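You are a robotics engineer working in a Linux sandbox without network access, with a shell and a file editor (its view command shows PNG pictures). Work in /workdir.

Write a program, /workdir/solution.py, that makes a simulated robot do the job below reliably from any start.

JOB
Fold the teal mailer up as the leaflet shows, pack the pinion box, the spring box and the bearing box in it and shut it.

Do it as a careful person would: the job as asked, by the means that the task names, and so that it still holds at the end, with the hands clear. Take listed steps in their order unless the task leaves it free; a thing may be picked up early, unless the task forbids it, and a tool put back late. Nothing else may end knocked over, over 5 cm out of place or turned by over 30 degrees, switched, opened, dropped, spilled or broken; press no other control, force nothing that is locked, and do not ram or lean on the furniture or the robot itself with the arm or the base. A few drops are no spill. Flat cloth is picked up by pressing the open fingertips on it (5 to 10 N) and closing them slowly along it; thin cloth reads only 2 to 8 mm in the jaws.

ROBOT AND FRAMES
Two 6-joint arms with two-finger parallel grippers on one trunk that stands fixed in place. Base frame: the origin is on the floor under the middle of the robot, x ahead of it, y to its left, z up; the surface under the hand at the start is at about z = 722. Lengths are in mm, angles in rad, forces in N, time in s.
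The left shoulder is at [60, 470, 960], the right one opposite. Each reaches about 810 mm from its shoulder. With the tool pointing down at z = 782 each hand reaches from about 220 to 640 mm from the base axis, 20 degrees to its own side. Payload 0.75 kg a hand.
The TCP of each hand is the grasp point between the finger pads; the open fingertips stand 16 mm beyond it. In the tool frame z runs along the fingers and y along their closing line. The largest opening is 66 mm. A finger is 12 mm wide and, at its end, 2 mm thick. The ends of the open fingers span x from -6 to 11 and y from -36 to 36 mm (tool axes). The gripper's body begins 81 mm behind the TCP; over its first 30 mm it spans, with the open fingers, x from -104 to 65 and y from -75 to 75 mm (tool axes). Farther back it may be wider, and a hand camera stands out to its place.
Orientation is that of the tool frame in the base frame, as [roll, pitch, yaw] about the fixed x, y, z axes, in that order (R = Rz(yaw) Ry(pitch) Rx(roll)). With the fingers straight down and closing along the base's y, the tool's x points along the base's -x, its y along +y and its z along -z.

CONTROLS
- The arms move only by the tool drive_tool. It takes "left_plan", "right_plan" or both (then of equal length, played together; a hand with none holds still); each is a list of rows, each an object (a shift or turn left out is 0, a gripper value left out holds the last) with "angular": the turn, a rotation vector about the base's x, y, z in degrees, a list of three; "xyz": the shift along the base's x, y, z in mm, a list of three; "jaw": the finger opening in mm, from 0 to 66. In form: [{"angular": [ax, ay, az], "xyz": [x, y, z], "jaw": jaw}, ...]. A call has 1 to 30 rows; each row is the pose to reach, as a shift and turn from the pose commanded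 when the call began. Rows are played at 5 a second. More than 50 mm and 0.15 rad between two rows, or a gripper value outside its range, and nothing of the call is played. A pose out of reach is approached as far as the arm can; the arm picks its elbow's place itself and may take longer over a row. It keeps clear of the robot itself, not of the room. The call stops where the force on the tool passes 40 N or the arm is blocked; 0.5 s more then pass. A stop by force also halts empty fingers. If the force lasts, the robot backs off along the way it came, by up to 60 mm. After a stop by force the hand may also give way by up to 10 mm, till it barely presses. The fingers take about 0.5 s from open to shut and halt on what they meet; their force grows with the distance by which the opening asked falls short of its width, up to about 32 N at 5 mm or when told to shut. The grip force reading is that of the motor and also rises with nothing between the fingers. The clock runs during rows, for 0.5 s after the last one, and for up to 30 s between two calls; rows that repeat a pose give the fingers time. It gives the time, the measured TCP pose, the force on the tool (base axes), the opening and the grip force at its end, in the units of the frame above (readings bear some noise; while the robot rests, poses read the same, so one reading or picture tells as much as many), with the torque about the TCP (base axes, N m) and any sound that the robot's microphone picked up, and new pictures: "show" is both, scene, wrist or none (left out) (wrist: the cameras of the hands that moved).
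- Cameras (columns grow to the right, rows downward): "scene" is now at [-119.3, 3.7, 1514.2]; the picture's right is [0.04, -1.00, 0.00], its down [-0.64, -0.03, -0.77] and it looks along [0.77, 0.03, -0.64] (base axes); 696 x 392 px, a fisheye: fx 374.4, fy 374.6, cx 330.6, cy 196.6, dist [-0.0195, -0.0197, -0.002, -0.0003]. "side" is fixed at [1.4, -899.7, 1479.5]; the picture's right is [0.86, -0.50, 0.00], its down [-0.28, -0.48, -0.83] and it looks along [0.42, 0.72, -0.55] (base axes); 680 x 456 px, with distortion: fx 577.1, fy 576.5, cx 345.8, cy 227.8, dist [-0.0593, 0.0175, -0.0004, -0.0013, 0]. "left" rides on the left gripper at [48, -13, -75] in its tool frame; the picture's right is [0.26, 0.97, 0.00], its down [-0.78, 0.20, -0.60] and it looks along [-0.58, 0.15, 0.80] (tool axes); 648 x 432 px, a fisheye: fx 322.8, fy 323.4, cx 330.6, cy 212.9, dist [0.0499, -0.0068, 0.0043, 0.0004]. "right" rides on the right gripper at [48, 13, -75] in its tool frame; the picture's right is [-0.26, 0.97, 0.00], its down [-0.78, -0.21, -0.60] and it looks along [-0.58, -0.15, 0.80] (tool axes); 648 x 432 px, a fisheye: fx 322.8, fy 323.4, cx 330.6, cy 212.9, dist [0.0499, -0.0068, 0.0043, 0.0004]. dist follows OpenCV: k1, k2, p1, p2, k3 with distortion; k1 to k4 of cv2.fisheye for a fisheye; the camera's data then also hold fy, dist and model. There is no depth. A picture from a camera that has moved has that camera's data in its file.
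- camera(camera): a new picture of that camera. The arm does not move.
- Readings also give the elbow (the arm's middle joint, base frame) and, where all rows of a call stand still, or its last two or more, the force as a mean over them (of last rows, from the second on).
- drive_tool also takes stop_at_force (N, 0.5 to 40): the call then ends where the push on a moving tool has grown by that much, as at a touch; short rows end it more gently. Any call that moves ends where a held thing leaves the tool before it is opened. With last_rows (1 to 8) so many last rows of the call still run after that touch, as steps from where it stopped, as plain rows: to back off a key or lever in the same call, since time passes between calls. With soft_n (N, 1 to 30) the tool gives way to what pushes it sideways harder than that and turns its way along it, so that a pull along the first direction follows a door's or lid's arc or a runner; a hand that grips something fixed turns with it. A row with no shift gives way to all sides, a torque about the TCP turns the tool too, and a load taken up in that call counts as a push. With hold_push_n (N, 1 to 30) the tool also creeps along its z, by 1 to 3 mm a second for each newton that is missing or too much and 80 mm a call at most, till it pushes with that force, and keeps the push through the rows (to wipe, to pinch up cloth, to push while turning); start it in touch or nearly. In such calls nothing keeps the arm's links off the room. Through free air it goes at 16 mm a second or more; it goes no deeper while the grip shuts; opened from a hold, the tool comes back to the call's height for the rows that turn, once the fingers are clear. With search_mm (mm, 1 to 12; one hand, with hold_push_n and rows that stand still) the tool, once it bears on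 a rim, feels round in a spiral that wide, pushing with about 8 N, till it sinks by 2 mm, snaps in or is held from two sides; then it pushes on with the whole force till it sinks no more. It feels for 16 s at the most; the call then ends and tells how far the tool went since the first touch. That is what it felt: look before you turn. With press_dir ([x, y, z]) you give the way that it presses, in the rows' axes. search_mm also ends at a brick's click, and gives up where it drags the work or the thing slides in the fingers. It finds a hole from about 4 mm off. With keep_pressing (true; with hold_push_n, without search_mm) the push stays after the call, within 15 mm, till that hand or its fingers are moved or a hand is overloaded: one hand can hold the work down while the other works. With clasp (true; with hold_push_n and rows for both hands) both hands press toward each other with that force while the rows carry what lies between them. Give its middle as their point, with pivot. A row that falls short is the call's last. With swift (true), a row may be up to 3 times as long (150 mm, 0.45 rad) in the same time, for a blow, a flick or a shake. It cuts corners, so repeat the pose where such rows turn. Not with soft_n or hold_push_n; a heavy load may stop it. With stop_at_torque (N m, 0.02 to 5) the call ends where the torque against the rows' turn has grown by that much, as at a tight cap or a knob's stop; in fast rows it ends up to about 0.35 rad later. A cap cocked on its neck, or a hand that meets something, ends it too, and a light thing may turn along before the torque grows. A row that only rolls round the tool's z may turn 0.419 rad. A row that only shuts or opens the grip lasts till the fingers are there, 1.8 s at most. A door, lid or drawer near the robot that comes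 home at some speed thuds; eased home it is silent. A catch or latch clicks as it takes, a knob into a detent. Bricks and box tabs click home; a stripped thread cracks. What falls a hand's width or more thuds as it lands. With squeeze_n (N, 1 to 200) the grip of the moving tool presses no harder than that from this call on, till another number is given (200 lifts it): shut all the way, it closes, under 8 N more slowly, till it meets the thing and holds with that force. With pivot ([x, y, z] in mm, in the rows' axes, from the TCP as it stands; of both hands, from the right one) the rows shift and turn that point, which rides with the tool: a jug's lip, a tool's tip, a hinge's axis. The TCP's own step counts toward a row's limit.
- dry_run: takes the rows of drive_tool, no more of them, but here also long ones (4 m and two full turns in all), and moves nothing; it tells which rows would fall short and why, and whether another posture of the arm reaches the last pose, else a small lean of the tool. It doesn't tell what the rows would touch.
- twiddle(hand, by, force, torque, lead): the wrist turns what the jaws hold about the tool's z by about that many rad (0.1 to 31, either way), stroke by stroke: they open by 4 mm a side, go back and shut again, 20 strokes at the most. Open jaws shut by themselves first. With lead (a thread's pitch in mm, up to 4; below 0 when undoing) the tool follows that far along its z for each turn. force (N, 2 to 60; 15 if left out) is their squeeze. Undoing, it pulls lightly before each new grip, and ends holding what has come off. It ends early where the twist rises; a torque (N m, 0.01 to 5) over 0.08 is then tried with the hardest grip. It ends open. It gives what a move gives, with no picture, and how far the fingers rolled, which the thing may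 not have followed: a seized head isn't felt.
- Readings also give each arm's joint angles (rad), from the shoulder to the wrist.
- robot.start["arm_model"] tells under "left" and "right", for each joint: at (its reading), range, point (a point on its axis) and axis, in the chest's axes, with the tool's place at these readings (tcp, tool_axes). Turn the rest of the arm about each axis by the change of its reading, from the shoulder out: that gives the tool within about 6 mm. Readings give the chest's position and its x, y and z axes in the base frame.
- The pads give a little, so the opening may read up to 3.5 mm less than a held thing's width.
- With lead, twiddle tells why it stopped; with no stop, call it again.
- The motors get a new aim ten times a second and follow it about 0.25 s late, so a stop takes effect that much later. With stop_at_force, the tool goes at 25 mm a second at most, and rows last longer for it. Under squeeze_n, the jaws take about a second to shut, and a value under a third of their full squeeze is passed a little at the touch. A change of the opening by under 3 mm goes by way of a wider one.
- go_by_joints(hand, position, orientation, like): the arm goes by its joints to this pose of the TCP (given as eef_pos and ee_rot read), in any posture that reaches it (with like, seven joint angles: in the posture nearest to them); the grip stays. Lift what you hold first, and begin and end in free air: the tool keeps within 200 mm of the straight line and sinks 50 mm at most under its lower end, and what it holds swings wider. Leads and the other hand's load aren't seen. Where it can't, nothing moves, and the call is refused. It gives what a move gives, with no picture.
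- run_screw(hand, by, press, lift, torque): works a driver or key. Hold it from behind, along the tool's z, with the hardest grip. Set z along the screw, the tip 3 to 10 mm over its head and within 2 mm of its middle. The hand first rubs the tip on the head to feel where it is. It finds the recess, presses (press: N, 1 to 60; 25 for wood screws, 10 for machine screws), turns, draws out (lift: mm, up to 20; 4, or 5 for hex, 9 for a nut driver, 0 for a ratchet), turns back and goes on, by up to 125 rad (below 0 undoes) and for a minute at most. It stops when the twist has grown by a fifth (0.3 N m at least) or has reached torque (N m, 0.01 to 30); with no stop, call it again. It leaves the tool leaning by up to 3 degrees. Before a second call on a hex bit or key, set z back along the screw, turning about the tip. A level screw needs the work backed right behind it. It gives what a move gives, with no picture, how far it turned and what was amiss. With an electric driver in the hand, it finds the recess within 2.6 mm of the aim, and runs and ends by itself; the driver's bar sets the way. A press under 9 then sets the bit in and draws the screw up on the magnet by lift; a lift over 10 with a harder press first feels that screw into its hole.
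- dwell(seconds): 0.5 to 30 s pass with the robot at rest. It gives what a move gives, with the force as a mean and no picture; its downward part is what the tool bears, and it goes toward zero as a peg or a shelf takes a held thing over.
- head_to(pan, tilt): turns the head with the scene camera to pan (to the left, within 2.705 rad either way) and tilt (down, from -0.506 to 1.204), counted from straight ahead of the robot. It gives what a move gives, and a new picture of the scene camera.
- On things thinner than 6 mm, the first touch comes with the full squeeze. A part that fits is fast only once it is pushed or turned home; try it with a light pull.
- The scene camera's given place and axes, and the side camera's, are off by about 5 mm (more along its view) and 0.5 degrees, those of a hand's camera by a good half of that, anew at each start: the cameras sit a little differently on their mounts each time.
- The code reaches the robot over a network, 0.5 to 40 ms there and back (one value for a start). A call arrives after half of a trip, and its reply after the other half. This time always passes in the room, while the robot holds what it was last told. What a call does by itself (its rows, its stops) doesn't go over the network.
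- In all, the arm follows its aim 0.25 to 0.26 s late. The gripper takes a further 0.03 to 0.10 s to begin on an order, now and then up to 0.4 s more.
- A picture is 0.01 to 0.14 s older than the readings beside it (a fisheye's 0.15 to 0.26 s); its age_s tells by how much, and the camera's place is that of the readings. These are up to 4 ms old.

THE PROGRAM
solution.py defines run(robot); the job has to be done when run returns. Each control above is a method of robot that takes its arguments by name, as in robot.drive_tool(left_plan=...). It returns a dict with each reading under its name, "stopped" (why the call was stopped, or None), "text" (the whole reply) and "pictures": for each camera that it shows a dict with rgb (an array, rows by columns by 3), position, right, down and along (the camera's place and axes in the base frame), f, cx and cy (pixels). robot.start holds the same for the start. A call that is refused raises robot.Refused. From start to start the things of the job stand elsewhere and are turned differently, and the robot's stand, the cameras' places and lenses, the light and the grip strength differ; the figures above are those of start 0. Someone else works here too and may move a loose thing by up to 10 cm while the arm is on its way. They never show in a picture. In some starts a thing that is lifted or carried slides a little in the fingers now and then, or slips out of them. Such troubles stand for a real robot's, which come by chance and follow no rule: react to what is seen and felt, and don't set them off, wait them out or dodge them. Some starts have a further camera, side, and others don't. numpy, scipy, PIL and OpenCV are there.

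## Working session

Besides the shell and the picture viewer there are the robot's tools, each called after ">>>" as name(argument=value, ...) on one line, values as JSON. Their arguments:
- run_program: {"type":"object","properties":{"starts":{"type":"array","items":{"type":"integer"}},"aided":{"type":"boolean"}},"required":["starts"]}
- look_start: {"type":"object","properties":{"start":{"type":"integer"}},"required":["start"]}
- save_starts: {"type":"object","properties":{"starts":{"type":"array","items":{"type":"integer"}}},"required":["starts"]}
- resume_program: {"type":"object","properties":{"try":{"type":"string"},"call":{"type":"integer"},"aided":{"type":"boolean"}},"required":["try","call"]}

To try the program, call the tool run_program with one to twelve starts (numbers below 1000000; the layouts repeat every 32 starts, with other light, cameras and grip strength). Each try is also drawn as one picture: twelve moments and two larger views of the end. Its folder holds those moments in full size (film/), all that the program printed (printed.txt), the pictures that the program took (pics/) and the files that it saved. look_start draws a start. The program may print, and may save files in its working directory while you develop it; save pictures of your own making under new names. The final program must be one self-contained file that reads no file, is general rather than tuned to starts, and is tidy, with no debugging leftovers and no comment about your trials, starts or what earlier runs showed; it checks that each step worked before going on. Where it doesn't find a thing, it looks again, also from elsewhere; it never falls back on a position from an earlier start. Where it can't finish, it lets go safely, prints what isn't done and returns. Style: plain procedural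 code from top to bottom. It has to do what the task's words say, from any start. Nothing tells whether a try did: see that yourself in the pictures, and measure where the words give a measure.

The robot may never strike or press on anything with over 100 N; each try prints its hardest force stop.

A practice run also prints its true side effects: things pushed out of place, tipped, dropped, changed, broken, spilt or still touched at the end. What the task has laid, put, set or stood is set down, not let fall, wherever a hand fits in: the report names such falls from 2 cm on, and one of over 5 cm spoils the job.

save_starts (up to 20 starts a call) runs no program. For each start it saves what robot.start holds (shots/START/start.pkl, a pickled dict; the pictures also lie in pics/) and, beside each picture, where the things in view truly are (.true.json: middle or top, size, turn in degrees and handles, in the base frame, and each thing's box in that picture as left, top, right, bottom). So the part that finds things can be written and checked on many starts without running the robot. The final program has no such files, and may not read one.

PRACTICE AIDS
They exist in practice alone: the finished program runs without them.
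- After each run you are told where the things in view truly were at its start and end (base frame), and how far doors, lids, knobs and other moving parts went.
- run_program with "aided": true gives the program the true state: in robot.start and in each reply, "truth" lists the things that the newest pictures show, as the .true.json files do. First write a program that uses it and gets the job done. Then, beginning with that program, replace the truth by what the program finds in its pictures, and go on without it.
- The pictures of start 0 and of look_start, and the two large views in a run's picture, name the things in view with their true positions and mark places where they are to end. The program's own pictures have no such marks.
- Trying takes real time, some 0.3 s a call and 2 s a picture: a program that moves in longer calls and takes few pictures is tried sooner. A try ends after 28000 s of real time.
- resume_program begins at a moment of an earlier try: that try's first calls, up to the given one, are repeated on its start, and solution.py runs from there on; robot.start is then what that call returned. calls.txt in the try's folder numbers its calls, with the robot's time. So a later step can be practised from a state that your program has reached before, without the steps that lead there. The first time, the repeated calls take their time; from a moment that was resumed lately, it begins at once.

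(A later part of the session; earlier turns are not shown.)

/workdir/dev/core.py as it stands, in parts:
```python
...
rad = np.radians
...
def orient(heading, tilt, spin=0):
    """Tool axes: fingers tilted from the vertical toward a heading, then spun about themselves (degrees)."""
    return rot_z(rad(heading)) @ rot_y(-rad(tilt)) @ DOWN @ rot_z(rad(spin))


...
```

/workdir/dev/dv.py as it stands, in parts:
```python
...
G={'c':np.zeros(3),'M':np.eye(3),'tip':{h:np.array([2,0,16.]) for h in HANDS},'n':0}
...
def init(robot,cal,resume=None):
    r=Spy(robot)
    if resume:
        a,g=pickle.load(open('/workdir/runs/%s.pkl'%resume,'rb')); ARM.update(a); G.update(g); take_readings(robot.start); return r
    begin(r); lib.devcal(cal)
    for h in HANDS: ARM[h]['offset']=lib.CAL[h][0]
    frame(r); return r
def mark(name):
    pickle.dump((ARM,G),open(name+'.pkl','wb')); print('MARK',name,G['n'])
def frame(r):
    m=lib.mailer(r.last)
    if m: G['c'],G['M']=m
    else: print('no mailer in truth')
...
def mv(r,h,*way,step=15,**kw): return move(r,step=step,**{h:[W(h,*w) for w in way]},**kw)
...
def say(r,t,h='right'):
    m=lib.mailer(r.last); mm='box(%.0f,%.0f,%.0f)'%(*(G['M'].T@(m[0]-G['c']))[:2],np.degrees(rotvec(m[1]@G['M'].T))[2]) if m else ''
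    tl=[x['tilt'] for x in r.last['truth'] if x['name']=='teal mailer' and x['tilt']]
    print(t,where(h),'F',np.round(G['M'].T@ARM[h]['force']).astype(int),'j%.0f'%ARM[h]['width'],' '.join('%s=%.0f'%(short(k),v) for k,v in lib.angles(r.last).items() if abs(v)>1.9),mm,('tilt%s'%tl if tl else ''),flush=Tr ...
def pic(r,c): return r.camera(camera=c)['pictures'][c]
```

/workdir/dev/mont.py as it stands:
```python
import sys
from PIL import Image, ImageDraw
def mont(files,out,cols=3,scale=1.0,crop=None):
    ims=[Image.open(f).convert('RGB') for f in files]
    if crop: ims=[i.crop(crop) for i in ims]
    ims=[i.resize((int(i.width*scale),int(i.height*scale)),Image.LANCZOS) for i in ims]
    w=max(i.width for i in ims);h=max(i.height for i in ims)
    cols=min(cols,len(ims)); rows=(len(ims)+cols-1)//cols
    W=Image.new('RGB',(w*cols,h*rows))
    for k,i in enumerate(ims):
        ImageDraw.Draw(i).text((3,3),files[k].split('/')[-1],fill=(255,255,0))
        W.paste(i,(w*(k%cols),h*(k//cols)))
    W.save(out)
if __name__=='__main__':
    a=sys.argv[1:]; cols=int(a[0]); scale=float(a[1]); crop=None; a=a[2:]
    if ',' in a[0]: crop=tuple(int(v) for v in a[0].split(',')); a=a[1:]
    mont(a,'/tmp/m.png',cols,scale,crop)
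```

```bash
cd /workdir; ls runs/010_start7 runs/010_start7/pics; cat runs/010_start7/printed.txt; cat dev/lib.py; ls start0/pics
```

```text
runs/010_start7:
a.pkl
calls.txt
film
film.png
pics
printed.txt
solution.py

runs/010_start7/pics:
000_left.json
000_left.png
000_right.json
000_right.png
000_scene.json
000_scene.png
000_side.json
000_side.png
014_side.json
014_side.png
022_right.json
022_right.png
028_right.json
028_right.png
029_side.json
029_side.png
035_side.json
035_side.png
039_side.json
039_side.png
pre [-0.1 -9.3  7.8] F [-1  0  3] j0  box(0,0,0) 
trim [ 0.7 -8.8 10. ] F [ 2 -2 -6] j0  box(0,0,0) 
hold [ 1.4 -9.2  4.1] F [-5  6 18] j0  box(0,0,0) 
pre [  24.3 -218.7    6.7] F [-5 -4  5] j30  box(0,0,0) 
trim [  25.1 -217.7    6.4] F [-6 -5  4] j30  box(0,0,0) 
down [  23.9 -217.3    1.8] F [-6 -6 10] j30  box(0,0,0) 
MARK a 12
in [  25.6 -216.     1.8] F [-9 -8  8] j29  box(0,0,0) 
in [  26.9 -215.     1.7] F [-11 -12  13] j29  box(0,0,0) 
in [  28.2 -213.6    1.8] F [ -9 -12  11] j30  box(0,0,0) 
in [  33.1 -212.     1.9] F [ -7 -11  11] j30  box(0,0,0) 
in [  36.4 -211.9    2.1] F [ -8 -13  12] j30  box(0,0,0) 
in [  38.7 -211.6    1.8] F [ -7 -14  12] j30  box(1,1,0) 
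up [  39.2 -211.6    2.2] F [ 4 -7 -4] j30  box(1,1,0) 
up [  37.3 -211.6    3.1] F [ 7 -2 -8] j30  box(1,1,0) 
up [  36.  -211.1    6.6] F [ 9 -2 -8] j30  box(1,1,0) 
up [  36.  -210.7   12.9] F [ 9  0 -8] j30 RIW=3 RWT=3 box(1,1,0) 
arc20 [  35.9 -202.7   38.9] F [ 1 -5 -4] j30 RIW=13 RWT=13 ROW=4 box(1,1,0) 
arc40 [  22.8 -169.8   73.9] F [ 0  0 -6] j30 RWT=5 box(1,1,0) 
arc60 [  23.5 -142.    97.2] F [-1 -2 -4] j30 RWT=5 box(1,1,0) 
arc80 [  31.8 -116.3  107.7] F [-13 -20   3] j28 RWT=5 box(2,2,0) 
back [  26.3 -189.4  131.7] F [ 8  7 -4] j30 RWT=5 box(2,2,0) 
later [  26.3 -189.4  131.7] F [ 8  7 -4] j30 RWT=5 box(2,2,0) 
import numpy as np, pickle
from kin import *
D=np.radians
def orient(az,tilt,spin=0): return rz(D(az))@ry(-D(tilt))@np.diag([-1.,1,-1])@rz(D(spin))
class Bot:
    def __init__(s,robot):
        s.robot=robot; s.r=robot.start; s.cmd={h:meas(s.r,h) for h in SH}; s.log=[]
    def rows(s,h,way,step,astep):
        P0,R0=s.cmd[h]; P,R=P0,R0; out=[]
        for w in way:
            P1=P if w[0] is None else np.array(w[0],float); R1=R if w[1] is None else w[1]; j=w[2] if len(w)>2 else None
            v=rv(R1@R.T); n=max(1,int(np.ceil(max(np.linalg.norm(P1-P)/step,np.linalg.norm(v)/astep))))
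            for i in range(1,n+1): out.append((P+(P1-P)*i/n,ex(v*i/n)@R,j))
            P,R=P1,R1
        return out
    def go(s,left=None,right=None,step=25,astep=0.12,show='none',**kw):
        pl={h:s.rows(h,w,step,astep) for h,w in (('left',left),('right',right)) if w}
        n=max(len(p) for p in pl.values())
        for p in pl.values(): p+= [p[-1]]*(n-len(p))
        for a in range(0,n,30):
            args={}
            for h,p in pl.items():
                P0,R0=s.cmd[h]; L=[]
                for P,R,j in p[a:a+30]:
                    row={'xyz':[float(v) for v in P-P0],'angular':[float(v) for v in np.degrees(rv(R@R0.T))]}
                    if j is not None: row['jaw']=float(j)
                    L.append(row)
                args[h+'_plan']=L
            s.r=r=s.robot.drive_tool(show=show if a+30>=n else 'none',**args,**kw)
            for h,p in pl.items():
                s.cmd[h]=meas(r,h) if r['stopped'] else p[a:a+30][-1][:2]
            s.log.append(({h:s.cmd[h] for h in SH},{k:v for k,v in r.items() if k!='pictures'},list(r.get('pictures',{}))))
            if r['stopped']: print('STOP',r['stopped']); break
            for k in r:
                if 'short' in k or 'sound' in k: print('NOTE',k,r[k])
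        return r
    def settle(s,h,P,R=None,tol=1.5,n=4,gain=1.0):
        for i in range(n):
            Pm,Rm=meas(s.r,h); e=np.array(P)-Pm
            if np.linalg.norm(e)<tol: break
            s.go(**{h:[(s.cmd[h][0]+gain*e,None)]})
        return s.r
    def pic(s,c):
        s.r2=s.robot.camera(camera=c); return s.r2['pictures'][c]
    def save(s): pickle.dump(s.log,open('log.pkl','wb'))
def angles(r):
    return {t['name'].replace('teal mailer ',''):t['now'] for t in r.get('truth',[]) if 'now' in t and abs(t['now'])>0.9}
def mailer(r):
    for t in r['truth']:
        if t['name']=='teal mailer':
            c=np.array(t['centre']); c[2]=722; return c,rz(D(t['yaw']+90))
def skew(v): return np.array([[0,-v[2],v[1]],[v[2],0,-v[0]],[-v[1],v[0],0]])
CAL={}
def devcal(s):
    out=pickle.load(open('/workdir/dev/cal1.pkl','rb'))
    for h in SH:
        X=[];y=[]
        for a in out[s,h]:
            P,R,ax,pt=chain(h,a[0]); J=np.vstack([np.cross(ax,P-pt).T,ax.T*200])
            X.append(np.hstack([J*0.03,np.vstack([R,np.zeros((3,3))])*3,np.vstack([skew(R@[48,0,-75])@R,R*200])*0.006])); y.append(np.r_[a[3]-a[1],rv(a[4]@a[2].T)*200])
        X=np.vstack(X);y=np.concatenate(y); x=np.linalg.solve(X.T@X+np.eye(12),X.T@y); CAL[h]=(x[:6]*0.03,x[6:9]*3,x[9:]*0.006)
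def to_read(h,P,R,like=None):
    q=ik(h,np.array(P,float),R,like)
    if q is None: raise Exception('unreachable %s %s'%(h,P))
    if (q<LO).any() or (q>HI).any(): print('LIMIT',h,np.round(P),np.round(q,2))
    return fk(h,q-CAL[h][0])
def to_true(h,r):
    P,R=meas(r,h); return fk(h,ik(h,P,R,q6(r,h))+CAL[h][0])
def true_pic(h,r,p):
    P,R=meas(r,h); Pt,Rt=to_true(h,r); q=dict(p); M=Rt@ex(CAL[h][2])@R.T
    q['position']=Pt+Rt@(R.T@(p['position']-P)+CAL[h][1])
    for k in ('right','down','along'): q[k]=M@p[k]
    return q
class Dev(Bot):
    """true-pose moves of a point 'tip' (tool frame) in the mailer frame"""
    def __init__(s,robot,cal):
        super().__init__(robot); devcal(cal); s.tip={h:np.array([2,0,16.]) for h in SH}; s.off={h:(np.zeros(3),np.zeros(3)) for h in SH}
        s.c,s.M=np.zeros(3),np.eye(3); s.Rl={}
        np.set_printoptions(suppress=True,precision=1,linewidth=200)
    def frame(s):
        m=mailer(s.r)
        if m: s.c,s.M=m
    def rd(s,h,p,R=None,jaw=None):
        if R is None: R=s.Rl.get(h) if h in s.Rl else s.M.T@to_true(h,s.r)[1]
        s.Rl[h]=R; Rw=s.M@R; P=s.c+s.M@np.array(p,float)-Rw@s.tip[h]
        return (*to_read(h,P,Rw,q6(s.r,h)),jaw)
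    def where(s,h):
        P,R=to_true(h,s.r); return s.M.T@(P+R@s.tip[h]-s.c)
    def mv(s,h,way,**kw):
        return s.go(**{h:[s.rd(h,*w) for w in way]},**kw)
    def put(s,h,p,R=None,jaw=None,n=2,tol=1.0,**kw):
        T=s.rd(h,p,R,jaw); s.go(**{h:[T]},**kw)
        for i in range(n):
            Pm,Rm=meas(s.r,h); e=T[0]-Pm
            if np.linalg.norm(e)<tol: break
            s.go(**{h:[(s.cmd[h][0]+e,ex(rv(T[1]@Rm.T))@s.cmd[h][1])]})
    def rel(s,h,ds,jaw=None,**kw):
        P=s.cmd[h][0]; return s.go(**{h:[(P+s.M@np.array(d,float),None,jaw) for d in ds]},**kw)
    def say(s,t,h='right'):
        m=mailer(s.r); mm=(np.round(s.M.T@(m[0]-s.c))[:2],round(np.degrees(rv(m[1]@s.M.T))[2])) if m else None
        tl=[t['tilt'] for t in s.r['truth'] if t['name']=='teal mailer']
        print(t,s.where(h),'F',np.round(s.M.T@s.r[h+'_ft_force']),'j',s.r[h+'_gripper_width'],angles(s.r),mm,tl,flush=True)
000_left.json
000_left.png
000_right.json
000_right.png
000_scene.json
000_scene.png
000_side.json
000_side.png
```

View /workdir/start0/pics/000_scene.png

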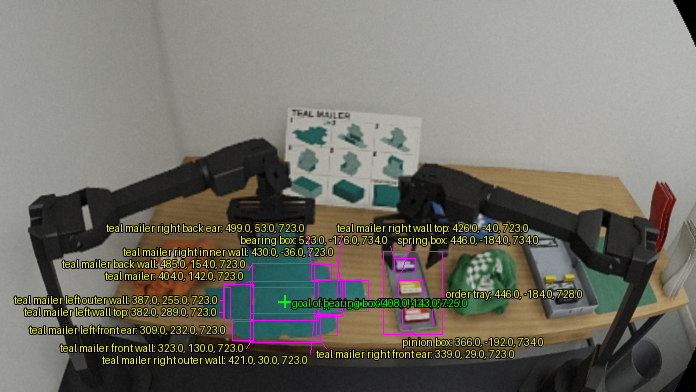

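```bash
cd /workdir; python3 dev/mont.py 2 1.0 runs/010_start7/pics/0{14_side,29_side,22_right,28_right}.png; python3 -c "
import json
d=json.load(open('shots/0/pics/000_scene.true.json')) if 0 else None
import glob
f=glob.glob('shots/0/pics/*scene*.true.json')[0]
d=json.load(open(f))
print(d.keys())
for t in d['things']:
    if 'mailer' in t['name'] and ('right' not in t['name']) or 'box' in t['name']: print(t)
print({k:v for k,v in d.items() if k!='things'})
"
```

```text
dict_keys(['time_s', 'things'])
{'name': 'teal mailer', 'centre': [404.0, 142.0, 723.0], 'size': [166.0, 103.0, 3.0], 'yaw': -82.0, 'tilt': 0, 'foot_top_z': [722.0, 725.0], 'box': [250, 281, 318, 320]}
{'name': 'pinion box', 'centre': [366.0, -192.0, 734.0], 'size': [62.0, 44.0, 16.0], 'yaw': -84.0, 'tilt': 0, 'foot_top_z': [726.0, 742.0], 'box': [402, 304, 432, 325]}
{'name': 'teal mailer inside', 'top': [408.0, 143.0, 725.0], 'size': [122.0, 76.0], 'yaw': -82.0}
{'name': 'spring box', 'centre': [446.0, -184.0, 734.0], 'size': [56.0, 40.0, 16.0], 'yaw': -84.0, 'tilt': 0, 'foot_top_z': [726.0, 742.0], 'box': [398, 280, 422, 297]}
{'name': 'bearing box', 'centre': [523.0, -176.0, 734.0], 'size': [50.0, 36.0, 16.0], 'yaw': -84.0, 'tilt': 0, 'foot_top_z': [726.0, 742.0], 'box': [394, 258, 415, 273]}
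{'name': 'teal mailer front wall', 'centre': [323.0, 130.0, 723.0], 'moves': 'turns', 'axis': [-0.15, 0.99, 0.0], 'pivot': [353.0, 135.0, 723.0], 'now': 0.0, 'shut_open': [90.0, 0.0], 'box': [250, 313, 320, 342]}
{'name': 'teal mailer left front ear', 'centre': [309.0, 232.0, 723.0], 'handles': [[310.0, 249.0, 723.0]], 'moves': 'turns', 'axis': [0.99, 0.15, 0.0], 'pivot': [310.0, 209.0, 723.0], 'now': -0.0, 'shut_open': [90.0, 0.0], 'box': [232, 319, 253, 340]}
{'name': 'teal mailer left outer wall', 'centre': [387.0, 255.0, 723.0], 'moves': 'turns', 'axis': [0.99, 0.15, 0.0], 'pivot': [392.0, 225.0, 723.0], 'now': -0.0, 'shut_open': [90.0, 0.0], 'box': [224, 284, 253, 321]}
{'name': 'teal mailer back wall', 'centre': [485.0, 154.0, 723.0], 'moves': 'turns', 'axis': [0.15, -0.99, 0.0], 'pivot': [455.0, 150.0, 723.0], 'now': -0.0, 'shut_open': [90.0, 0.0], 'box': [252, 263, 314, 287]}
{'name': 'teal mailer left wall top', 'centre': [382.0, 289.0, 723.0], 'moves': 'turns', 'axis': [0.99, 0.15, 0.0], 'pivot': [383.0, 285.0, 723.0], 'now': -0.0, 'shut_open': [90.0, 0.0], 'box': [223, 287, 230, 319]}
{'time_s': 0.0}
```

View /tmp/m.png

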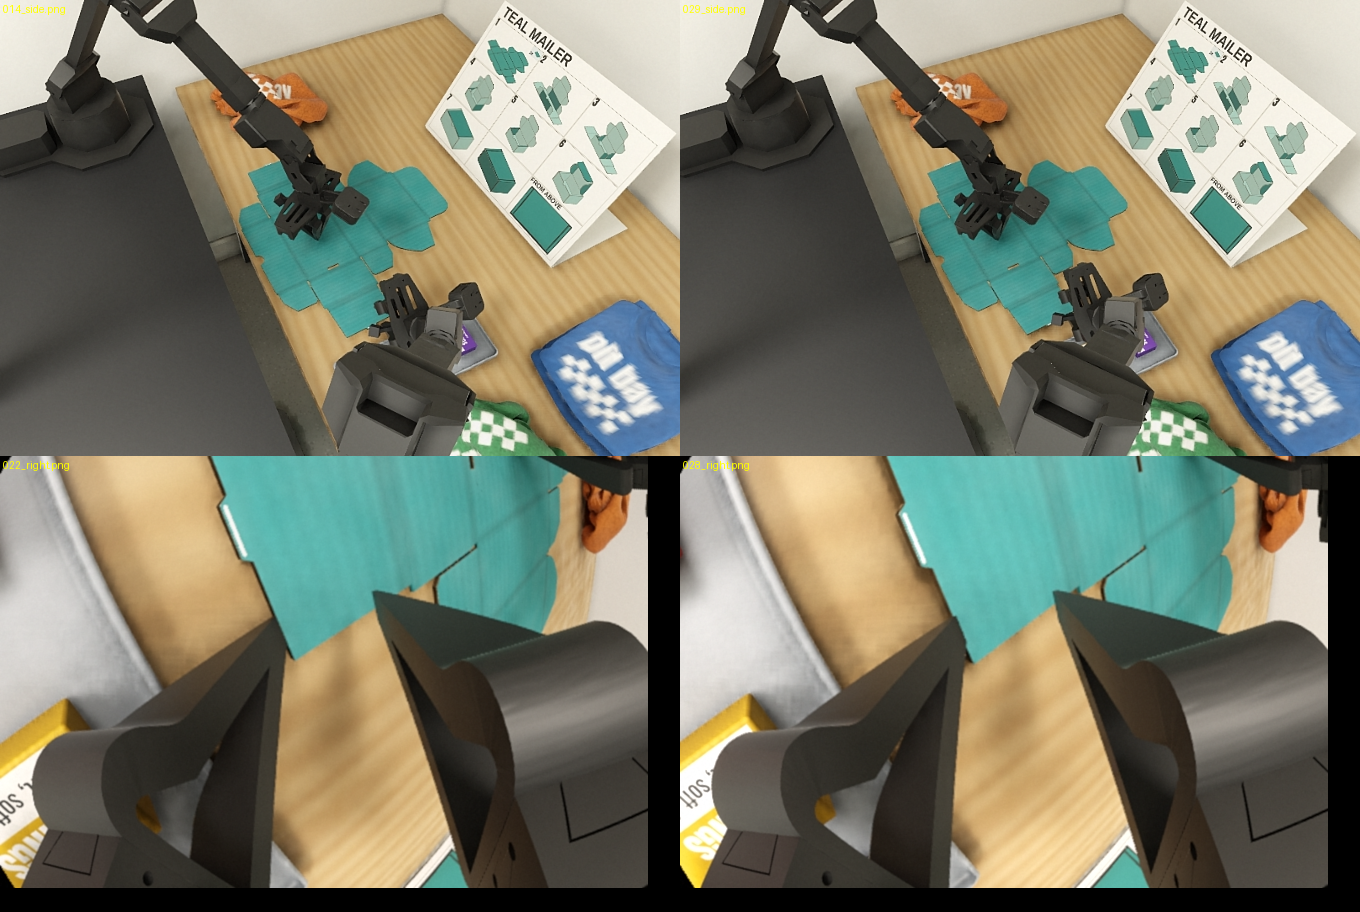

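```bash
cd /workdir; cat > solution.py <<'E'
import sys; sys.path.insert(0,'/workdir/dev')
from dv import *
def run(robot):
    r=init(robot,7,'010_start7/a')
    X=20
    mv(r,'right',([X,-217,1.5],),([X,-211,1.5],),([X,-210,1.5],None,None,[0,5,0]),step=3); say(r,'in')
    for z in (6,12,20,30,40,50):
        y=-83-np.sqrt(127**2-z*z)+z*z/600
        mv(r,'right',([X,y,z],None,None,[0,4,0]),step=3); say(r,'up')
    mv(r,'right',([X,-222,45],),step=5); say(r,'rel')
    mv(r,'right',([X,-222,2],),step=10); say(r,'down')
    pic(r,'side')
    mv(r,'right',([X,-200,2],),step=5); say(r,'under')
    mv(r,'right',([X,-185,10],),step=5); say(r,'under')
    for a in (20,40,60):
        mv(r,'right',([X,-83-100*np.cos(rad(a)),100*np.sin(rad(a))],),step=10); say(r,'arc%d'%a)
    pic(r,'side')
    mv(r,'right',([X,-190,70],)); say(r,'back')
    r.dwell(seconds=20); say(r,'later')
    pic(r,'side'); mark('a')
E
```

```text
(no output)
```

>>> resume_program(try="010_start7", call=12, aided=true)

```text
start 7: the program ran to its end; ended at 57 s after 19 calls; force stops 0; side effects: mailer is still touched; picture: runs/011_start7/film.png
truly, at the start (base frame, mm): teal mailer middle [361.0, 133.0, 723.0], turned -87.0 degrees; pinion box middle [329.0, -163.0, 734.0], turned -90.0 degrees; teal mailer inside top [365.0, 134.0, 725.0], turned -87.0 degrees; spring box middle [409.0, -164.0, 734.0], turned -90.0 degrees; bearing box middle [487.0, -165.0, 734.0], turned -90.0 degrees; order tray middle [409.0, -164.0, 728.0], turned -90.0 degrees; teal mailer right inner wall middle [372.0, -47.0, 723.0], turned to -0.0 degrees (shut 90.0, open 0.0); green club t-shirt middle [417.0, -344.0, 748.0], its own corners (two of the hem, then the upper outer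 ends) [[523.0, -395.0, 724.0], [429.0, -300.0, 724.0], [426.0, -331.0, 728.0], [461.0, -433.0, 723.0]], the middle of its top edge [351.0, -328.0, 726.0], 22% lying open; teal mailer right wall top middle [370.0, -14.0, 723.0], turned to -0.0 degrees (shut 90.0, open 0.0); teal mailer right outer wall middle [368.0, 20.0, 723.0], turned to -0.0 degrees (shut 90.0, open 0.0); teal mailer front wall middle [280.0, 129.0, 723.0], turned to 0.0 degrees (shut 90.0, open 0.0); teal mailer right back ear middle [448.0, 36.0, 723.0], turned to 0.0 degrees (shut 90.0, open 0.0); teal mailer right front ear middle [287.0, 27.0, 723.0], turned to -0.0 degrees (shut 90.0, open 0.0); teal mailer left front ear middle [275.0, 231.0, 723.0], turned to -0.0 degrees (shut 90.0, open 0.0); teal mailer back wall middle [443.0, 138.0, 723.0], turned to -0.0 degrees (shut 90.0, open 0.0); teal mailer left outer wall middle [355.0, 247.0, 723.0], turned to -0.0 degrees (shut 90.0, open 0.0)
truly, at the end (base frame, mm): teal mailer middle [364.0, 137.0, 723.0], turned -84.0 degrees; pinion box middle [329.0, -163.0, 734.0], turned -90.0 degrees; teal mailer inside top [368.0, 138.0, 725.0], turned -84.0 degrees; spring box middle [409.0, -164.0, 734.0], turned -90.0 degrees; bearing box middle [487.0, -165.0, 734.0], turned -90.0 degrees; teal mailer back wall middle [446.0, 147.0, 723.0], turned to 0.0 degrees (shut 90.0, open 0.0); teal mailer right inner wall middle [384.0, -41.0, 732.0], turned to 18.4 degrees (shut 90.0, open 0.0); teal mailer front wall middle [283.0, 128.0, 724.0], turned to 0.1 degrees (shut 90.0, open 0.0); teal mailer right wall top middle [381.0, -10.0, 724.0], turned to -1.3 degrees (shut 90.0, open 0.0); teal mailer right outer wall middle [377.0, 24.0, 724.0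], turned to 0.1 degrees (shut 90.0, open 0.0); teal mailer right back ear middle [456.0, 44.0, 724.0], turned to 0.1 degrees (shut 90.0, open 0.0); teal mailer right front ear middle [296.0, 27.0, 724.0], turned to 0.1 degrees (shut 90.0, open 0.0); teal mailer left outer wall middle [352.0, 251.0, 724.0], turned to 0.6 degrees (shut 90.0, open 0.0); teal mailer left back ear middle [433.0, 248.0, 724.0], turned to 0.2 degrees (shut 90.0, open 0.0); teal mailer left front ear middle [273.0, 230.0, 724.0], turned to 0.0 degrees (shut 90.0, open 0.0); order tray middle [409.0, -164.0, 728.0], turned -90.0 degrees
truly, parts that move: teal mailer right inner wall turns from 90 (shut) to 0 (open) degrees: -0 at the start, -0 to 18.4 on the way, 18.4 at the end; teal mailer right wall top turns from 90 (shut) to 0 (open) degrees: -0 at the start, -1.3 to 13.2 on the way, -1.3 at the end; teal mailer right outer wall turns from 90 (shut) to 0 (open) degrees: -0 at the start, -0 to 1.5 on the way, 0.1 at the end; teal mailer front wall turns from 90 (shut) to 0 (open) degrees: 0 at the start, 0 to 0.1 on the way, 0.1 at the end; teal mailer right back ear turns from 90 (shut) to 0 (open) degrees: 0 at the start, 0 to 0.1 on the way, 0.1 at the end; teal mailer right front ear turns from 90 (shut) to 0 (open) degrees: -0 at the start, -0 to 0.1 on the way, 0.1 at the end; teal mailer left front ear turns from 90 (shut) to 0 (open) degrees: -0 at the start, -0 to -0 on the way, 0 at the end; teal mailer back wall turns from 90 (shut) to 0 (open) degrees: -0 at the start, -0 to -0 on the way, 0 at the end
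in [  22.5 -212.1    2.2] F [-5 -9  6] j30  box(0,0,0) 
up [  22.4 -211.9    3.5] F [ 4 -1 -8] j30  box(0,0,0) 
up [  15.2 -205.    11.9] F [ 3  2 -7] j30  box(0,0,0) 
up [  16.7 -203.9   20. ] F [ 3  2 -6] j30  box(0,0,0) 
up [  18.1 -200.2   32.2] F [ 4  3 -6] j30  box(0,0,0) 
up [  19.2 -196.7   41.7] F [ 1  0 -7] j30  box(1,-0,0) 
up [  19.6 -192.3   52.5] F [ 0 -2 -6] j30  box(1,-0,0) 
rel [  19.3 -220.3   44.7] F [ 6  6 -6] j30  box(1,-0,0) 
down [  21.2 -221.3    2.5] F [-5 -4  6] j30  box(1,-0,0) 
under [  27.2 -210.5    2. ] F [-11 -17  11] j30  box(1,1,1) 
under [  35.9 -206.8    6.2] F [ -4 -15   3] j31  box(3,4,3) 
arc20 [  37.3 -199.4   30.6] F [ -3 -15  -1] j31 RIW=15 RWT=13 box(3,5,3) 
arc40 [  16.4 -157.1   64.4] F [ 0 -1 -6] j30 RIW=18 box(3,5,3) 
arc60 [  19.8 -131.9   87.9] F [-1 -1 -5] j30 RIW=18 box(3,5,3) 
back [  19.4 -189.4   69.8] F [ 7  7 -5] j30 RIW=18 box(3,5,3) 
later [  19.4 -189.4   69.8] F [ 7  7 -5] j30 RIW=18 box(3,4,3) 
MARK a 31
```

```bash
cd /workdir; cat > solution.py <<'E'
import sys; sys.path.insert(0,'/workdir/dev')
from dv import *
def run(robot):
    r=init(robot,7,'011_start7/a'); frame(r)
    X=10
    mv(r,'left',([0,10,30],),step=10)
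    mv(r,'left',([0,45,30],),([0,45,3],),([0,45,3],None,None,[0,0,-12]),step=6); say(r,'hold','left')
    mv(r,'right',([X,-225,40],),([X,-222,4],),step=10); say(r,'down')
    mv(r,'right',([X,-195,4],),step=5); say(r,'under')
    mv(r,'right',([X,-170,5],),step=5); say(r,'under')
    mv(r,'right',([X,-150,5],),step=5); say(r,'under')
    mv(r,'right',([X,-135,5],),step=5); say(r,'under')
    pic(r,'side')
    mv(r,'right',([X,-120,8],),step=5); say(r,'under')
    mv(r,'right',([X,-110,15],),step=5); say(r,'under')
    mv(r,'right',([X,-160,15],),step=10); say(r,'back')
    mv(r,'right',([X,-100,25],),step=10); say(r,'in')
    mv(r,'right',([X,-160,25],),step=10); say(r,'back')
    mv(r,'right',([X,-88,40],),step=10); say(r,'in')
    pic(r,'side')
    mv(r,'right',([X,-160,40],),step=10); say(r,'back')
    r.dwell(seconds=20); say(r,'later')
    mv(r,'right',([X,-76,40],),step=10); say(r,'in')
    mv(r,'right',([X,-160,40],),step=10); say(r,'back')
    r.dwell(seconds=20); say(r,'later')
    pic(r,'side'); mark('a')
E
```

```text
(no output)
```

>>> resume_program(try="011_start7", call=31, aided=true)

```text
start 7: the program ran to its end; ended at 127 s after 21 calls; force stops 0; side effects: mailer is still touched; picture: runs/012_start7/film.png
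truly, at the start (base frame, mm): teal mailer middle [361.0, 133.0, 723.0], turned -87.0 degrees; pinion box middle [329.0, -163.0, 734.0], turned -90.0 degrees; teal mailer inside top [365.0, 134.0, 725.0], turned -87.0 degrees; spring box middle [409.0, -164.0, 734.0], turned -90.0 degrees; bearing box middle [487.0, -165.0, 734.0], turned -90.0 degrees; order tray middle [409.0, -164.0, 728.0], turned -90.0 degrees; teal mailer right inner wall middle [372.0, -47.0, 723.0], turned to -0.0 degrees (shut 90.0, open 0.0); green club t-shirt middle [417.0, -344.0, 748.0], its own corners (two of the hem, then the upper outer ends) [[523.0, -395.0, 724.0], [429.0, -300.0, 724.0], [426.0, -331.0, 728.0], [461.0, -433.0, 723.0]], the middle of its top edge [351.0, -328.0, 726.0], 22% lying open; teal mailer right wall top middle [370.0, -14.0, 723.0], turned to -0.0 degrees (shut 90.0, open 0.0); teal mailer right outer wall middle [368.0, 20.0, 723.0], turned to -0.0 degrees (shut 90.0, open 0.0); teal mailer front wall middle [280.0, 129.0, 723.0], turned to 0.0 degrees (shut 90.0, open 0.0); teal mailer right back ear middle [448.0, 36.0, 723.0], turned to 0.0 degrees (shut 90.0, open 0.0); teal mailer right front ear middle [287.0, 27.0, 723.0], turned to -0.0 degrees (shut 90.0, open 0.0); teal mailer left front ear middle [275.0, 231.0, 723.0], turned to -0.0 degrees (shut 90.0, open 0.0); teal mailer back wall middle [443.0, 138.0, 723.0], turned to -0.0 degrees (shut 90.0, open 0.0); teal mailer left outer wall middle [355.0, 247.0, 723.0], turned to -0.0 degrees (shut 90.0, open 0.0)
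truly, at the end (base frame, mm): teal mailer middle [367.0, 140.0, 723.0], turned -82.0 degrees; pinion box middle [329.0, -163.0, 734.0], turned -90.0 degrees; teal mailer inside top [371.0, 141.0, 725.0], turned -82.0 degrees; spring box middle [409.0, -164.0, 734.0], turned -90.0 degrees; bearing box middle [487.0, -165.0, 734.0], turned -90.0 degrees; teal mailer right inner wall middle [389.0, -15.0, 788.0], turned to -2.7 degrees (shut 90.0, open 0.0); teal mailer right wall top middle [385.0, 11.0, 767.0], turned to -1.1 degrees (shut 90.0, open 0.0); teal mailer right outer wall middle [382.0, 35.0, 744.0], turned to 42.7 degrees (shut 90.0, open 0.0); teal mailer left outer wall middle [351.0, 253.0, 724.0], turned to 0.1 degrees (shut 90.0, open 0.0); teal mailer front wall middle [286.0, 129.0, 724.0], turned to 0.1 degrees (shut 90.0, open 0.0); teal mailer back wall middle [448.0, 152.0, 723.0], turned to 0.0 degrees (shut 90.0, open 0.0); teal mailer left back ear middle [432.0, 253.0, 724.0], turned to 0.2 degrees (shut 90.0, open 0.0); teal mailer left front ear middle [273.0, 230.0, 724.0], turned to 0.0 degrees (shut 90.0, open 0.0); teal mailer left wall top middle [346.0, 287.0, 724.0], turned to -0.0 degrees (shut 90.0, open 0.0); teal mailer right back ear middle [461.0, 50.0, 724.0], turned to 0.3 degrees (shut 90.0, open 0.0); teal mailer right front ear middle [301.0, 27.0, 724.0], turned to 0.2 degrees (shut 90.0, open 0.0)
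truly, parts that move: teal mailer right inner wall turns from 90 (shut) to 0 (open) degrees: -0 at the start, -19.5 to 28.4 on the way, -2.7 at the end; teal mailer right wall top turns from 90 (shut) to 0 (open) degrees: -0 at the start, -8.9 to 13.2 on the way, -1.1 at the end; teal mailer right outer wall turns from 90 (shut) to 0 (open) degrees: -0 at the start, -0 to 92.5 on the way, 42.7 at the end; teal mailer front wall turns from 90 (shut) to 0 (open) degrees: 0 at the start, 0 to 0.1 on the way, 0.1 at the end; teal mailer right back ear turns from 90 (shut) to 0 (open) degrees: 0 at the start, 0 to 0.3 on the way, 0.3 at the end; teal mailer right front ear turns from 90 (shut) to 0 (open) degrees: -0 at the start, -0 to 0.2 on the way, 0.2 at the end; teal mailer left front ear turns from 90 (shut) to 0 (open) degrees: -0 at the start, -0 to -0 on the way, 0 at the end; teal mailer back wall turns from 90 (shut) to 0 (open) degrees: -0 at the start, -0 to -0 on the way, 0 at the end
hold [-1.8 46.   4.1] F [-7  7 23] j0 RIW=18 box(-2,2,0) 
down [   9.  -221.4    4.2] F [-6 -4  5] j30 RIW=18 box(-2,2,0) 
under [  10.8 -195.7    4.8] F [-8 -6  4] j30 RIW=18 box(-2,2,0) 
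under [  11.6 -171.5    6. ] F [-7 -6  4] j30 RIW=24 RWT=3 ROW=4 box(-2,2,0) 
under [  11.7 -152.     6. ] F [-8 -8  4] j30 RWT=5 RIW=28 ROW=7 box(-2,2,0) 
under [  14.4 -139.8    5. ] F [-7 -8  3] j30 RWT=5 ROW=12 RIW=26 box(-1,2,0) 
under [  18.1 -127.8    7.4] F [-8 -9  5] j30 RWT=3 ROW=21 RIW=20 box(-1,3,1) 
under [  19.5 -124.2   11.1] F [-10 -17   7] j30 RWT=3 ROW=26 RIW=18 box(0,3,1) 
back [   9.  -159.4   13.9] F [ 9  7 -8] j30 RIW=22 RWT=2 ROW=12 box(0,3,1) 
in [  21.4 -112.3   27.2] F [-13 -19   9] j31 ROW=42 RIW=18 box(2,4,2) 
back [   9.6 -159.6   24.9] F [ 8  6 -6] j30 RIW=19 ROW=18 box(2,4,2) 
in [ 15.7 -94.2  39.9] F [ -9 -13   5] j30 RWT=-6 ROW=73 RIW=5 box(2,4,2) 
back [   9.1 -159.4   39.4] F [ 9  8 -6] j30 RIW=15 ROW=33 box(2,4,2) 
later [   9.1 -159.4   39.4] F [ 9  8 -6] j30 RIW=15 ROW=33 box(2,4,2) 
in [ 16.6 -81.7  41. ] F [-10 -13   5] j30 RWT=-9 ROW=92 RIW=-20 box(2,3,2) 
back [   8.8 -160.1   39.7] F [ 8  8 -6] j30 RIW=-3 ROW=43 box(2,3,2) 
later [   8.8 -160.1   39.7] F [ 8  8 -6] j30 RIW=-3 ROW=43 box(3,3,2) 
MARK a 52
```

```bash
cd /workdir; cat > solution.py <<'E'
import sys; sys.path.insert(0,'/workdir/dev')
from dv import *
def run(robot):
    r=init(robot,7,'012_start7/a'); frame(r)
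    X=0
    mv(r,'left',([0,45,30],),step=10)
    mv(r,'left',([0,125,30],orient(-60,20,0)),([0,125,3],),([0,125,3],None,None,[0,0,-12]),step=6); say(r,'hold','left')
    mv(r,'right',([X,-200,60],),step=20)
    G['tip']['right']=np.array([0,0,16.])
    mv(r,'right',([X,-200,80],orient(90,35,0),0),step=20)
    mv(r,'right',([X,-180,30],),step=20); say(r,'pre')
    def arc(a,rr=48): return ([X,-83.3-rr*np.cos(rad(a))-2*np.sin(rad(a)),1.5+rr*np.sin(rad(a))-2*np.cos(rad(a))],)
    for top in (110,130,150,165,178):
        mv(r,'right',*[arc(a) for a in list(range(50,top,15))+[top]],step=10); say(r,'in%d'%top)
        if top==178: pic(r,'side')
        mv(r,'right',*[arc(a) for a in range(top-10,55,-15)],([X,-160,35],),step=10); say(r,'back')
    r.dwell(seconds=30); say(r,'later')
    pic(r,'side'); mark('a')
E
```

```text
(no output)
```

>>> resume_program(try="012_start7", call=52, aided=true)

```text
start 7: the program ran to its end; ended at 210 s after 18 calls; force stops 0; side effects: mailer left side is still touched; picture: runs/013_start7/film.png
truly, at the start (base frame, mm): teal mailer middle [361.0, 133.0, 723.0], turned -87.0 degrees; pinion box middle [329.0, -163.0, 734.0], turned -90.0 degrees; teal mailer inside top [365.0, 134.0, 725.0], turned -87.0 degrees; spring box middle [409.0, -164.0, 734.0], turned -90.0 degrees; bearing box middle [487.0, -165.0, 734.0], turned -90.0 degrees; order tray middle [409.0, -164.0, 728.0], turned -90.0 degrees; teal mailer right inner wall middle [372.0, -47.0, 723.0], turned to -0.0 degrees (shut 90.0, open 0.0); green club t-shirt middle [417.0, -344.0, 748.0], its own corners (two of the hem, then the upper outer ends) [[523.0, -395.0, 724.0], [429.0, -300.0, 724.0], [426.0, -331.0, 728.0], [461.0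, -433.0, 723.0]], the middle of its top edge [351.0, -328.0, 726.0], 22% lying open; teal mailer right wall top middle [370.0, -14.0, 723.0], turned to -0.0 degrees (shut 90.0, open 0.0); teal mailer right outer wall middle [368.0, 20.0, 723.0], turned to -0.0 degrees (shut 90.0, open 0.0); teal mailer front wall middle [280.0, 129.0, 723.0], turned to 0.0 degrees (shut 90.0, open 0.0); teal mailer right back ear middle [448.0, 36.0, 723.0], turned to 0.0 degrees (shut 90.0, open 0.0); teal mailer right front ear middle [287.0, 27.0, 723.0], turned to -0.0 degrees (shut 90.0, open 0.0); teal mailer left front ear middle [275.0, 231.0, 723.0], turned to -0.0 degrees (shut 90.0, open 0.0); teal mailer back wall middle [443.0, 138.0, 723.0], turned to -0.0 degrees (shut 90.0, open 0.0); teal mailer left outer wall middle [355.0, 247.0, 723.0], turned to -0.0 degrees (shut 90.0, open 0.0)
truly, at the end (base frame, mm): teal mailer middle [395.0, 151.0, 723.0], turned -73.0 degrees; pinion box middle [329.0, -163.0, 734.0], turned -90.0 degrees; teal mailer inside top [399.0, 152.0, 725.0], turned -73.0 degrees; spring box middle [409.0, -164.0, 734.0], turned -90.0 degrees; bearing box middle [487.0, -165.0, 734.0], turned -90.0 degrees; teal mailer left outer wall middle [361.0, 260.0, 723.0], turned to -0.1 degrees (shut 90.0, open 0.0); teal mailer left wall top middle [351.0, 292.0, 723.0], turned to 1.2 degrees (shut 90.0, open 0.0); teal mailer left inner wall middle [341.0, 324.0, 724.0], turned to 0.0 degrees (shut 90.0, open 0.0); teal mailer left front ear middle [288.0, 225.0, 724.0], turned to 1.3 degrees (shut 90.0, open 0.0); teal mailer right front ear middle [349.0, 29.0, 724.0], turned to 0.3 degrees (shut 90.0, open 0.0); teal mailer left back ear middle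 [441.0, 273.0, 724.0], turned to 1.3 degrees (shut 90.0, open 0.0); teal mailer right wall top middle [423.0, 61.0, 787.0], turned to 0.8 degrees (shut 90.0, open 0.0); teal mailer right outer wall middle [422.0, 67.0, 754.0], turned to 80.2 degrees (shut 90.0, open 0.0); teal mailer right inner wall middle [425.0, 57.0, 820.0], turned to 1.9 degrees (shut 90.0, open 0.0); order tray middle [409.0, -164.0, 728.0], turned -90.0 degrees; teal mailer front wall middle [317.0, 127.0, 724.0], turned to 0.0 degrees (shut 90.0, open 0.0)
truly, parts that move: teal mailer right inner wall turns from 90 (shut) to 0 (open) degrees: -0 at the start, -19.5 to 28.4 on the way, 1.9 at the end; teal mailer right wall top turns from 90 (shut) to 0 (open) degrees: -0 at the start, -8.9 to 4.9 on the way, 0.8 at the end; teal mailer right outer wall turns from 90 (shut) to 0 (open) degrees: -0 at the start, -0 to 142.6 on the way, 80.2 at the end; teal mailer front wall turns from 90 (shut) to 0 (open) degrees: 0 at the start, 0 to 0.1 on the way, 0 at the end; teal mailer right back ear turns from 90 (shut) to 0 (open) degrees: 0 at the start, 0 to 0.3 on the way, 0.3 at the end; teal mailer right front ear turns from 90 (shut) to 0 (open) degrees: -0 at the start, -0 to 0.3 on the way, 0.3 at the end; teal mailer left front ear turns from 90 (shut) to 0 (open) degrees: -0 at the start, -0 to 1.9 on the way, 1.3 at the end; teal mailer back wall turns from 90 (shut) to 0 (open) degrees: -0 at the start, -0 to -0 on the way, -0 at the end
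hold [  0.4 122.2   6. ] F [-10  10  22] j0 RIW=-3 ROW=42 box(1,-0,0) 
pre [   2.1 -179.2   31. ] F [-7 -5  4] j0 RIW=-2 ROW=39 box(1,-1,0) 
in110 [  5.9 -74.4  47.9] F [ -9 -12   3] j0 LOW=2 ROW=108 RIW=3 box(1,-1,0) tilt[2]
back [   0.3 -158.3   33.8] F [10  8 -5] j0 RIW=2 ROW=51 box(1,-1,0) 
in130 [  5.2 -58.6  40.7] F [-10 -12   4] j0 ROW=130 RIW=3 box(1,-1,0) tilt[1]
back [   1.7 -160.1   34.6] F [ 9  8 -6] j0 RIW=2 ROW=64 box(1,-1,0) 
in150 [  6.8 -49.4  32.6] F [-15 -20  12] j0 ROW=142 RIW=2 box(3,-0,1) 
back [   0.9 -160.    33.2] F [ 9  8 -6] j0 RIW=2 ROW=71 box(3,-0,1) 
in165 [ 17.4 -44.9  32.8] F [-14 -24  18] j0 ROW=142 RIW=2 box(15,3,4) 
back [   1.4 -160.1   33.9] F [ 9  6 -6] j0 ROW=77 RIW=2 box(15,3,4) 
in178 [ 22.5 -41.4  32.2] F [-15 -24  24] j0 ROW=143 RIW=2 box(29,8,9) 
back [   0.9 -159.6   33.6] F [ 8  7 -7] j0 ROW=80 box(29,8,9) 
later [   0.9 -159.6   33.6] F [ 8  7 -7] j0 ROW=80 box(29,7,9) 
MARK a 70
```

```bash
cd /workdir
cat > solution.py <<'E'
import sys; sys.path.insert(0,'/workdir/dev')
from dv import *
def run(robot):
    r=init(robot,7,'013_start7/a'); frame(r)
    X=0
    def arc(a,rr=48): return ([X,-83.3-rr*np.cos(rad(a))-2*np.sin(rad(a)),1.5+rr*np.sin(rad(a))-2*np.cos(rad(a))],)
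    for top,t in ((138,0),(138,10),(138,30),(138,30),(138,0),(138,0),(110,30)):
        mv(r,'right',*[arc(a) for a in list(range(70,top,15))+[top]],step=10); say(r,'in%d'%top)
        if t: r.dwell(seconds=t)
        mv(r,'right',*[arc(a) for a in range(top-10,55,-15)],([X,-140,35],),step=10); say(r,'back after %d'%t)
    r.dwell(seconds=30); say(r,'later')
    r.dwell(seconds=30); say(r,'later')
    mark('a')
E
```

```text
(no output)
```

>>> resume_program(try="013_start7", call=70, aided=true)

```text
start 7: the program crashed; ended at 210 s after 0 calls; force stops 0; side effects: mailer left side is still touched; picture: runs/014_start7/film.png
truly, at the start (base frame, mm): teal mailer middle [361.0, 133.0, 723.0], turned -87.0 degrees; pinion box middle [329.0, -163.0, 734.0], turned -90.0 degrees; teal mailer inside top [365.0, 134.0, 725.0], turned -87.0 degrees; spring box middle [409.0, -164.0, 734.0], turned -90.0 degrees; bearing box middle [487.0, -165.0, 734.0], turned -90.0 degrees; order tray middle [409.0, -164.0, 728.0], turned -90.0 degrees; teal mailer right inner wall middle [372.0, -47.0, 723.0], turned to -0.0 degrees (shut 90.0, open 0.0); green club t-shirt middle [417.0, -344.0, 748.0], its own corners (two of the hem, then the upper outer ends) [[523.0, -395.0, 724.0], [429.0, -300.0, 724.0], [426.0, -331.0, 728.0], [461.0, -433.0, 723.0]], the middle of its top edge [351.0, -328.0, 726.0], 22% lying open; teal mailer right wall top middle [370.0, -14.0, 723.0], turned to -0.0 degrees (shut 90.0, open 0.0); teal mailer right outer wall middle [368.0, 20.0, 723.0], turned to -0.0 degrees (shut 90.0, open 0.0); teal mailer front wall middle [280.0, 129.0, 723.0], turned to 0.0 degrees (shut 90.0, open 0.0); teal mailer right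 back ear middle [448.0, 36.0, 723.0], turned to 0.0 degrees (shut 90.0, open 0.0); teal mailer right front ear middle [287.0, 27.0, 723.0], turned to -0.0 degrees (shut 90.0, open 0.0); teal mailer left front ear middle [275.0, 231.0, 723.0], turned to -0.0 degrees (shut 90.0, open 0.0); teal mailer back wall middle [443.0, 138.0, 723.0], turned to -0.0 degrees (shut 90.0, open 0.0); teal mailer left outer wall middle [355.0, 247.0, 723.0], turned to -0.0 degrees (shut 90.0, open 0.0)
truly, at the end (base frame, mm): teal mailer middle [395.0, 151.0, 723.0], turned -73.0 degrees; pinion box middle [329.0, -163.0, 734.0], turned -90.0 degrees; teal mailer inside top [399.0, 152.0, 725.0], turned -73.0 degrees; spring box middle [409.0, -164.0, 734.0], turned -90.0 degrees; bearing box middle [487.0, -165.0, 734.0], turned -90.0 degrees; teal mailer left outer wall middle [361.0, 260.0, 723.0], turned to -0.1 degrees (shut 90.0, open 0.0); teal mailer left wall top middle [351.0, 292.0, 723.0], turned to 1.2 degrees (shut 90.0, open 0.0); teal mailer left inner wall middle [341.0, 324.0, 724.0], turned to 0.0 degrees (shut 90.0, open 0.0); teal mailer left front ear middle [288.0, 225.0, 724.0], turned to 1.3 degrees (shut 90.0, open 0.0); teal mailer right front ear middle [349.0, 29.0, 724.0], turned to 0.3 degrees (shut 90.0, open 0.0); teal mailer left back ear middle [441.0, 273.0, 724.0], turned to 1.3 degrees (shut 90.0, open 0.0); teal mailer right wall top middle [423.0, 61.0, 787.0], turned to 0.8 degrees (shut 90.0, open 0.0); teal mailer right outer wall middle [422.0, 67.0, 754.0], turned to 80.2 degrees (shut 90.0, open 0.0); teal mailer right inner wall middle [425.0, 57.0, 820.0], turned to 1.9 degrees (shut 90.0, open 0.0); order tray middle [409.0, -164.0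, 728.0], turned -90.0 degrees; teal mailer front wall middle [317.0, 127.0, 724.0], turned to 0.0 degrees (shut 90.0, open 0.0)
truly, parts that move: teal mailer right inner wall turns from 90 (shut) to 0 (open) degrees: -0 at the start, -2.7 to 2.8 on the way, 1.9 at the end; teal mailer right wall top turns from 90 (shut) to 0 (open) degrees: -0 at the start, -1.1 to 1.4 on the way, 0.8 at the end; teal mailer right outer wall turns from 90 (shut) to 0 (open) degrees: -0 at the start, -0 to 142.6 on the way, 80.2 at the end; teal mailer front wall turns from 90 (shut) to 0 (open) degrees: 0 at the start, 0 to 0.1 on the way, 0 at the end; teal mailer right back ear turns from 90 (shut) to 0 (open) degrees: 0 at the start, 0 to 0.3 on the way, 0.3 at the end; teal mailer right front ear turns from 90 (shut) to 0 (open) degrees: -0 at the start, -0 to 0.3 on the way, 0.3 at the end; teal mailer left front ear turns from 90 (shut) to 0 (open) degrees: -0 at the start, -0 to 1.9 on the way, 1.3 at the end; teal mailer back wall turns from 90 (shut) to 0 (open) degrees: -0 at the start, -0 to -0 on the way, -0 at the end
Traceback (most recent call last):
  File "solution.py", line 8, in run
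    mv(r,'right',*[arc(a) for a in list(range(70,top,15))+[top]],step=10); say(r,'in%d'%top)
    ~~^^^^^^^^^^^^^^^^^^^^^^^^^^^^^^^^^^^^^^^^^^^^^^^^^^^^^^^^^^^^^^^^^^^
  File "/workdir/dev/dv.py", line 37, in mv
    def mv(r,h,*way,step=15,**kw): return move(r,step=step,**{h:[W(h,*w) for w in way]},**kw)
                                          ~~~~^^^^^^^^^^^^^^^^^^^^^^^^^^^^^^^^^^^^^^^^^^^^^^^
  File "/workdir/dev/core.py", line 190, in move
    return play(robot, {hand: stations(hand, way, step) for hand, way in ways.items()}, show)
                              ~~~~~~~~^^^^^^^^^^^^^^^^^
  File "/workdir/dev/core.py", line 144, in stations
    q = q0 + (q1 - q0) * t if free else joints_for(hand, P0 + (P1 - P0) * t, rotmat(turn * t) @ R0, q)
                                        ~~~~~~~~~~^^^^^^^^^^^^^^^^^^^^^^^^^^^^^^^^^^^^^^^^^^^^^^^^^^^^
  File "/workdir/dev/core.py", line 124, in joints_for
    raise Trouble("the %s hand cannot reach %s" % (hand, np.round(P)))
core.Trouble: the right hand cannot reach [415.  85. 778.]
```

```bash
cd /workdir; sed -i "s/^    X=0/    X=-5; mv(r,'right',([X,-150,35],orient(65,50,0)))/" solution.py
```

```text
(no output)
```

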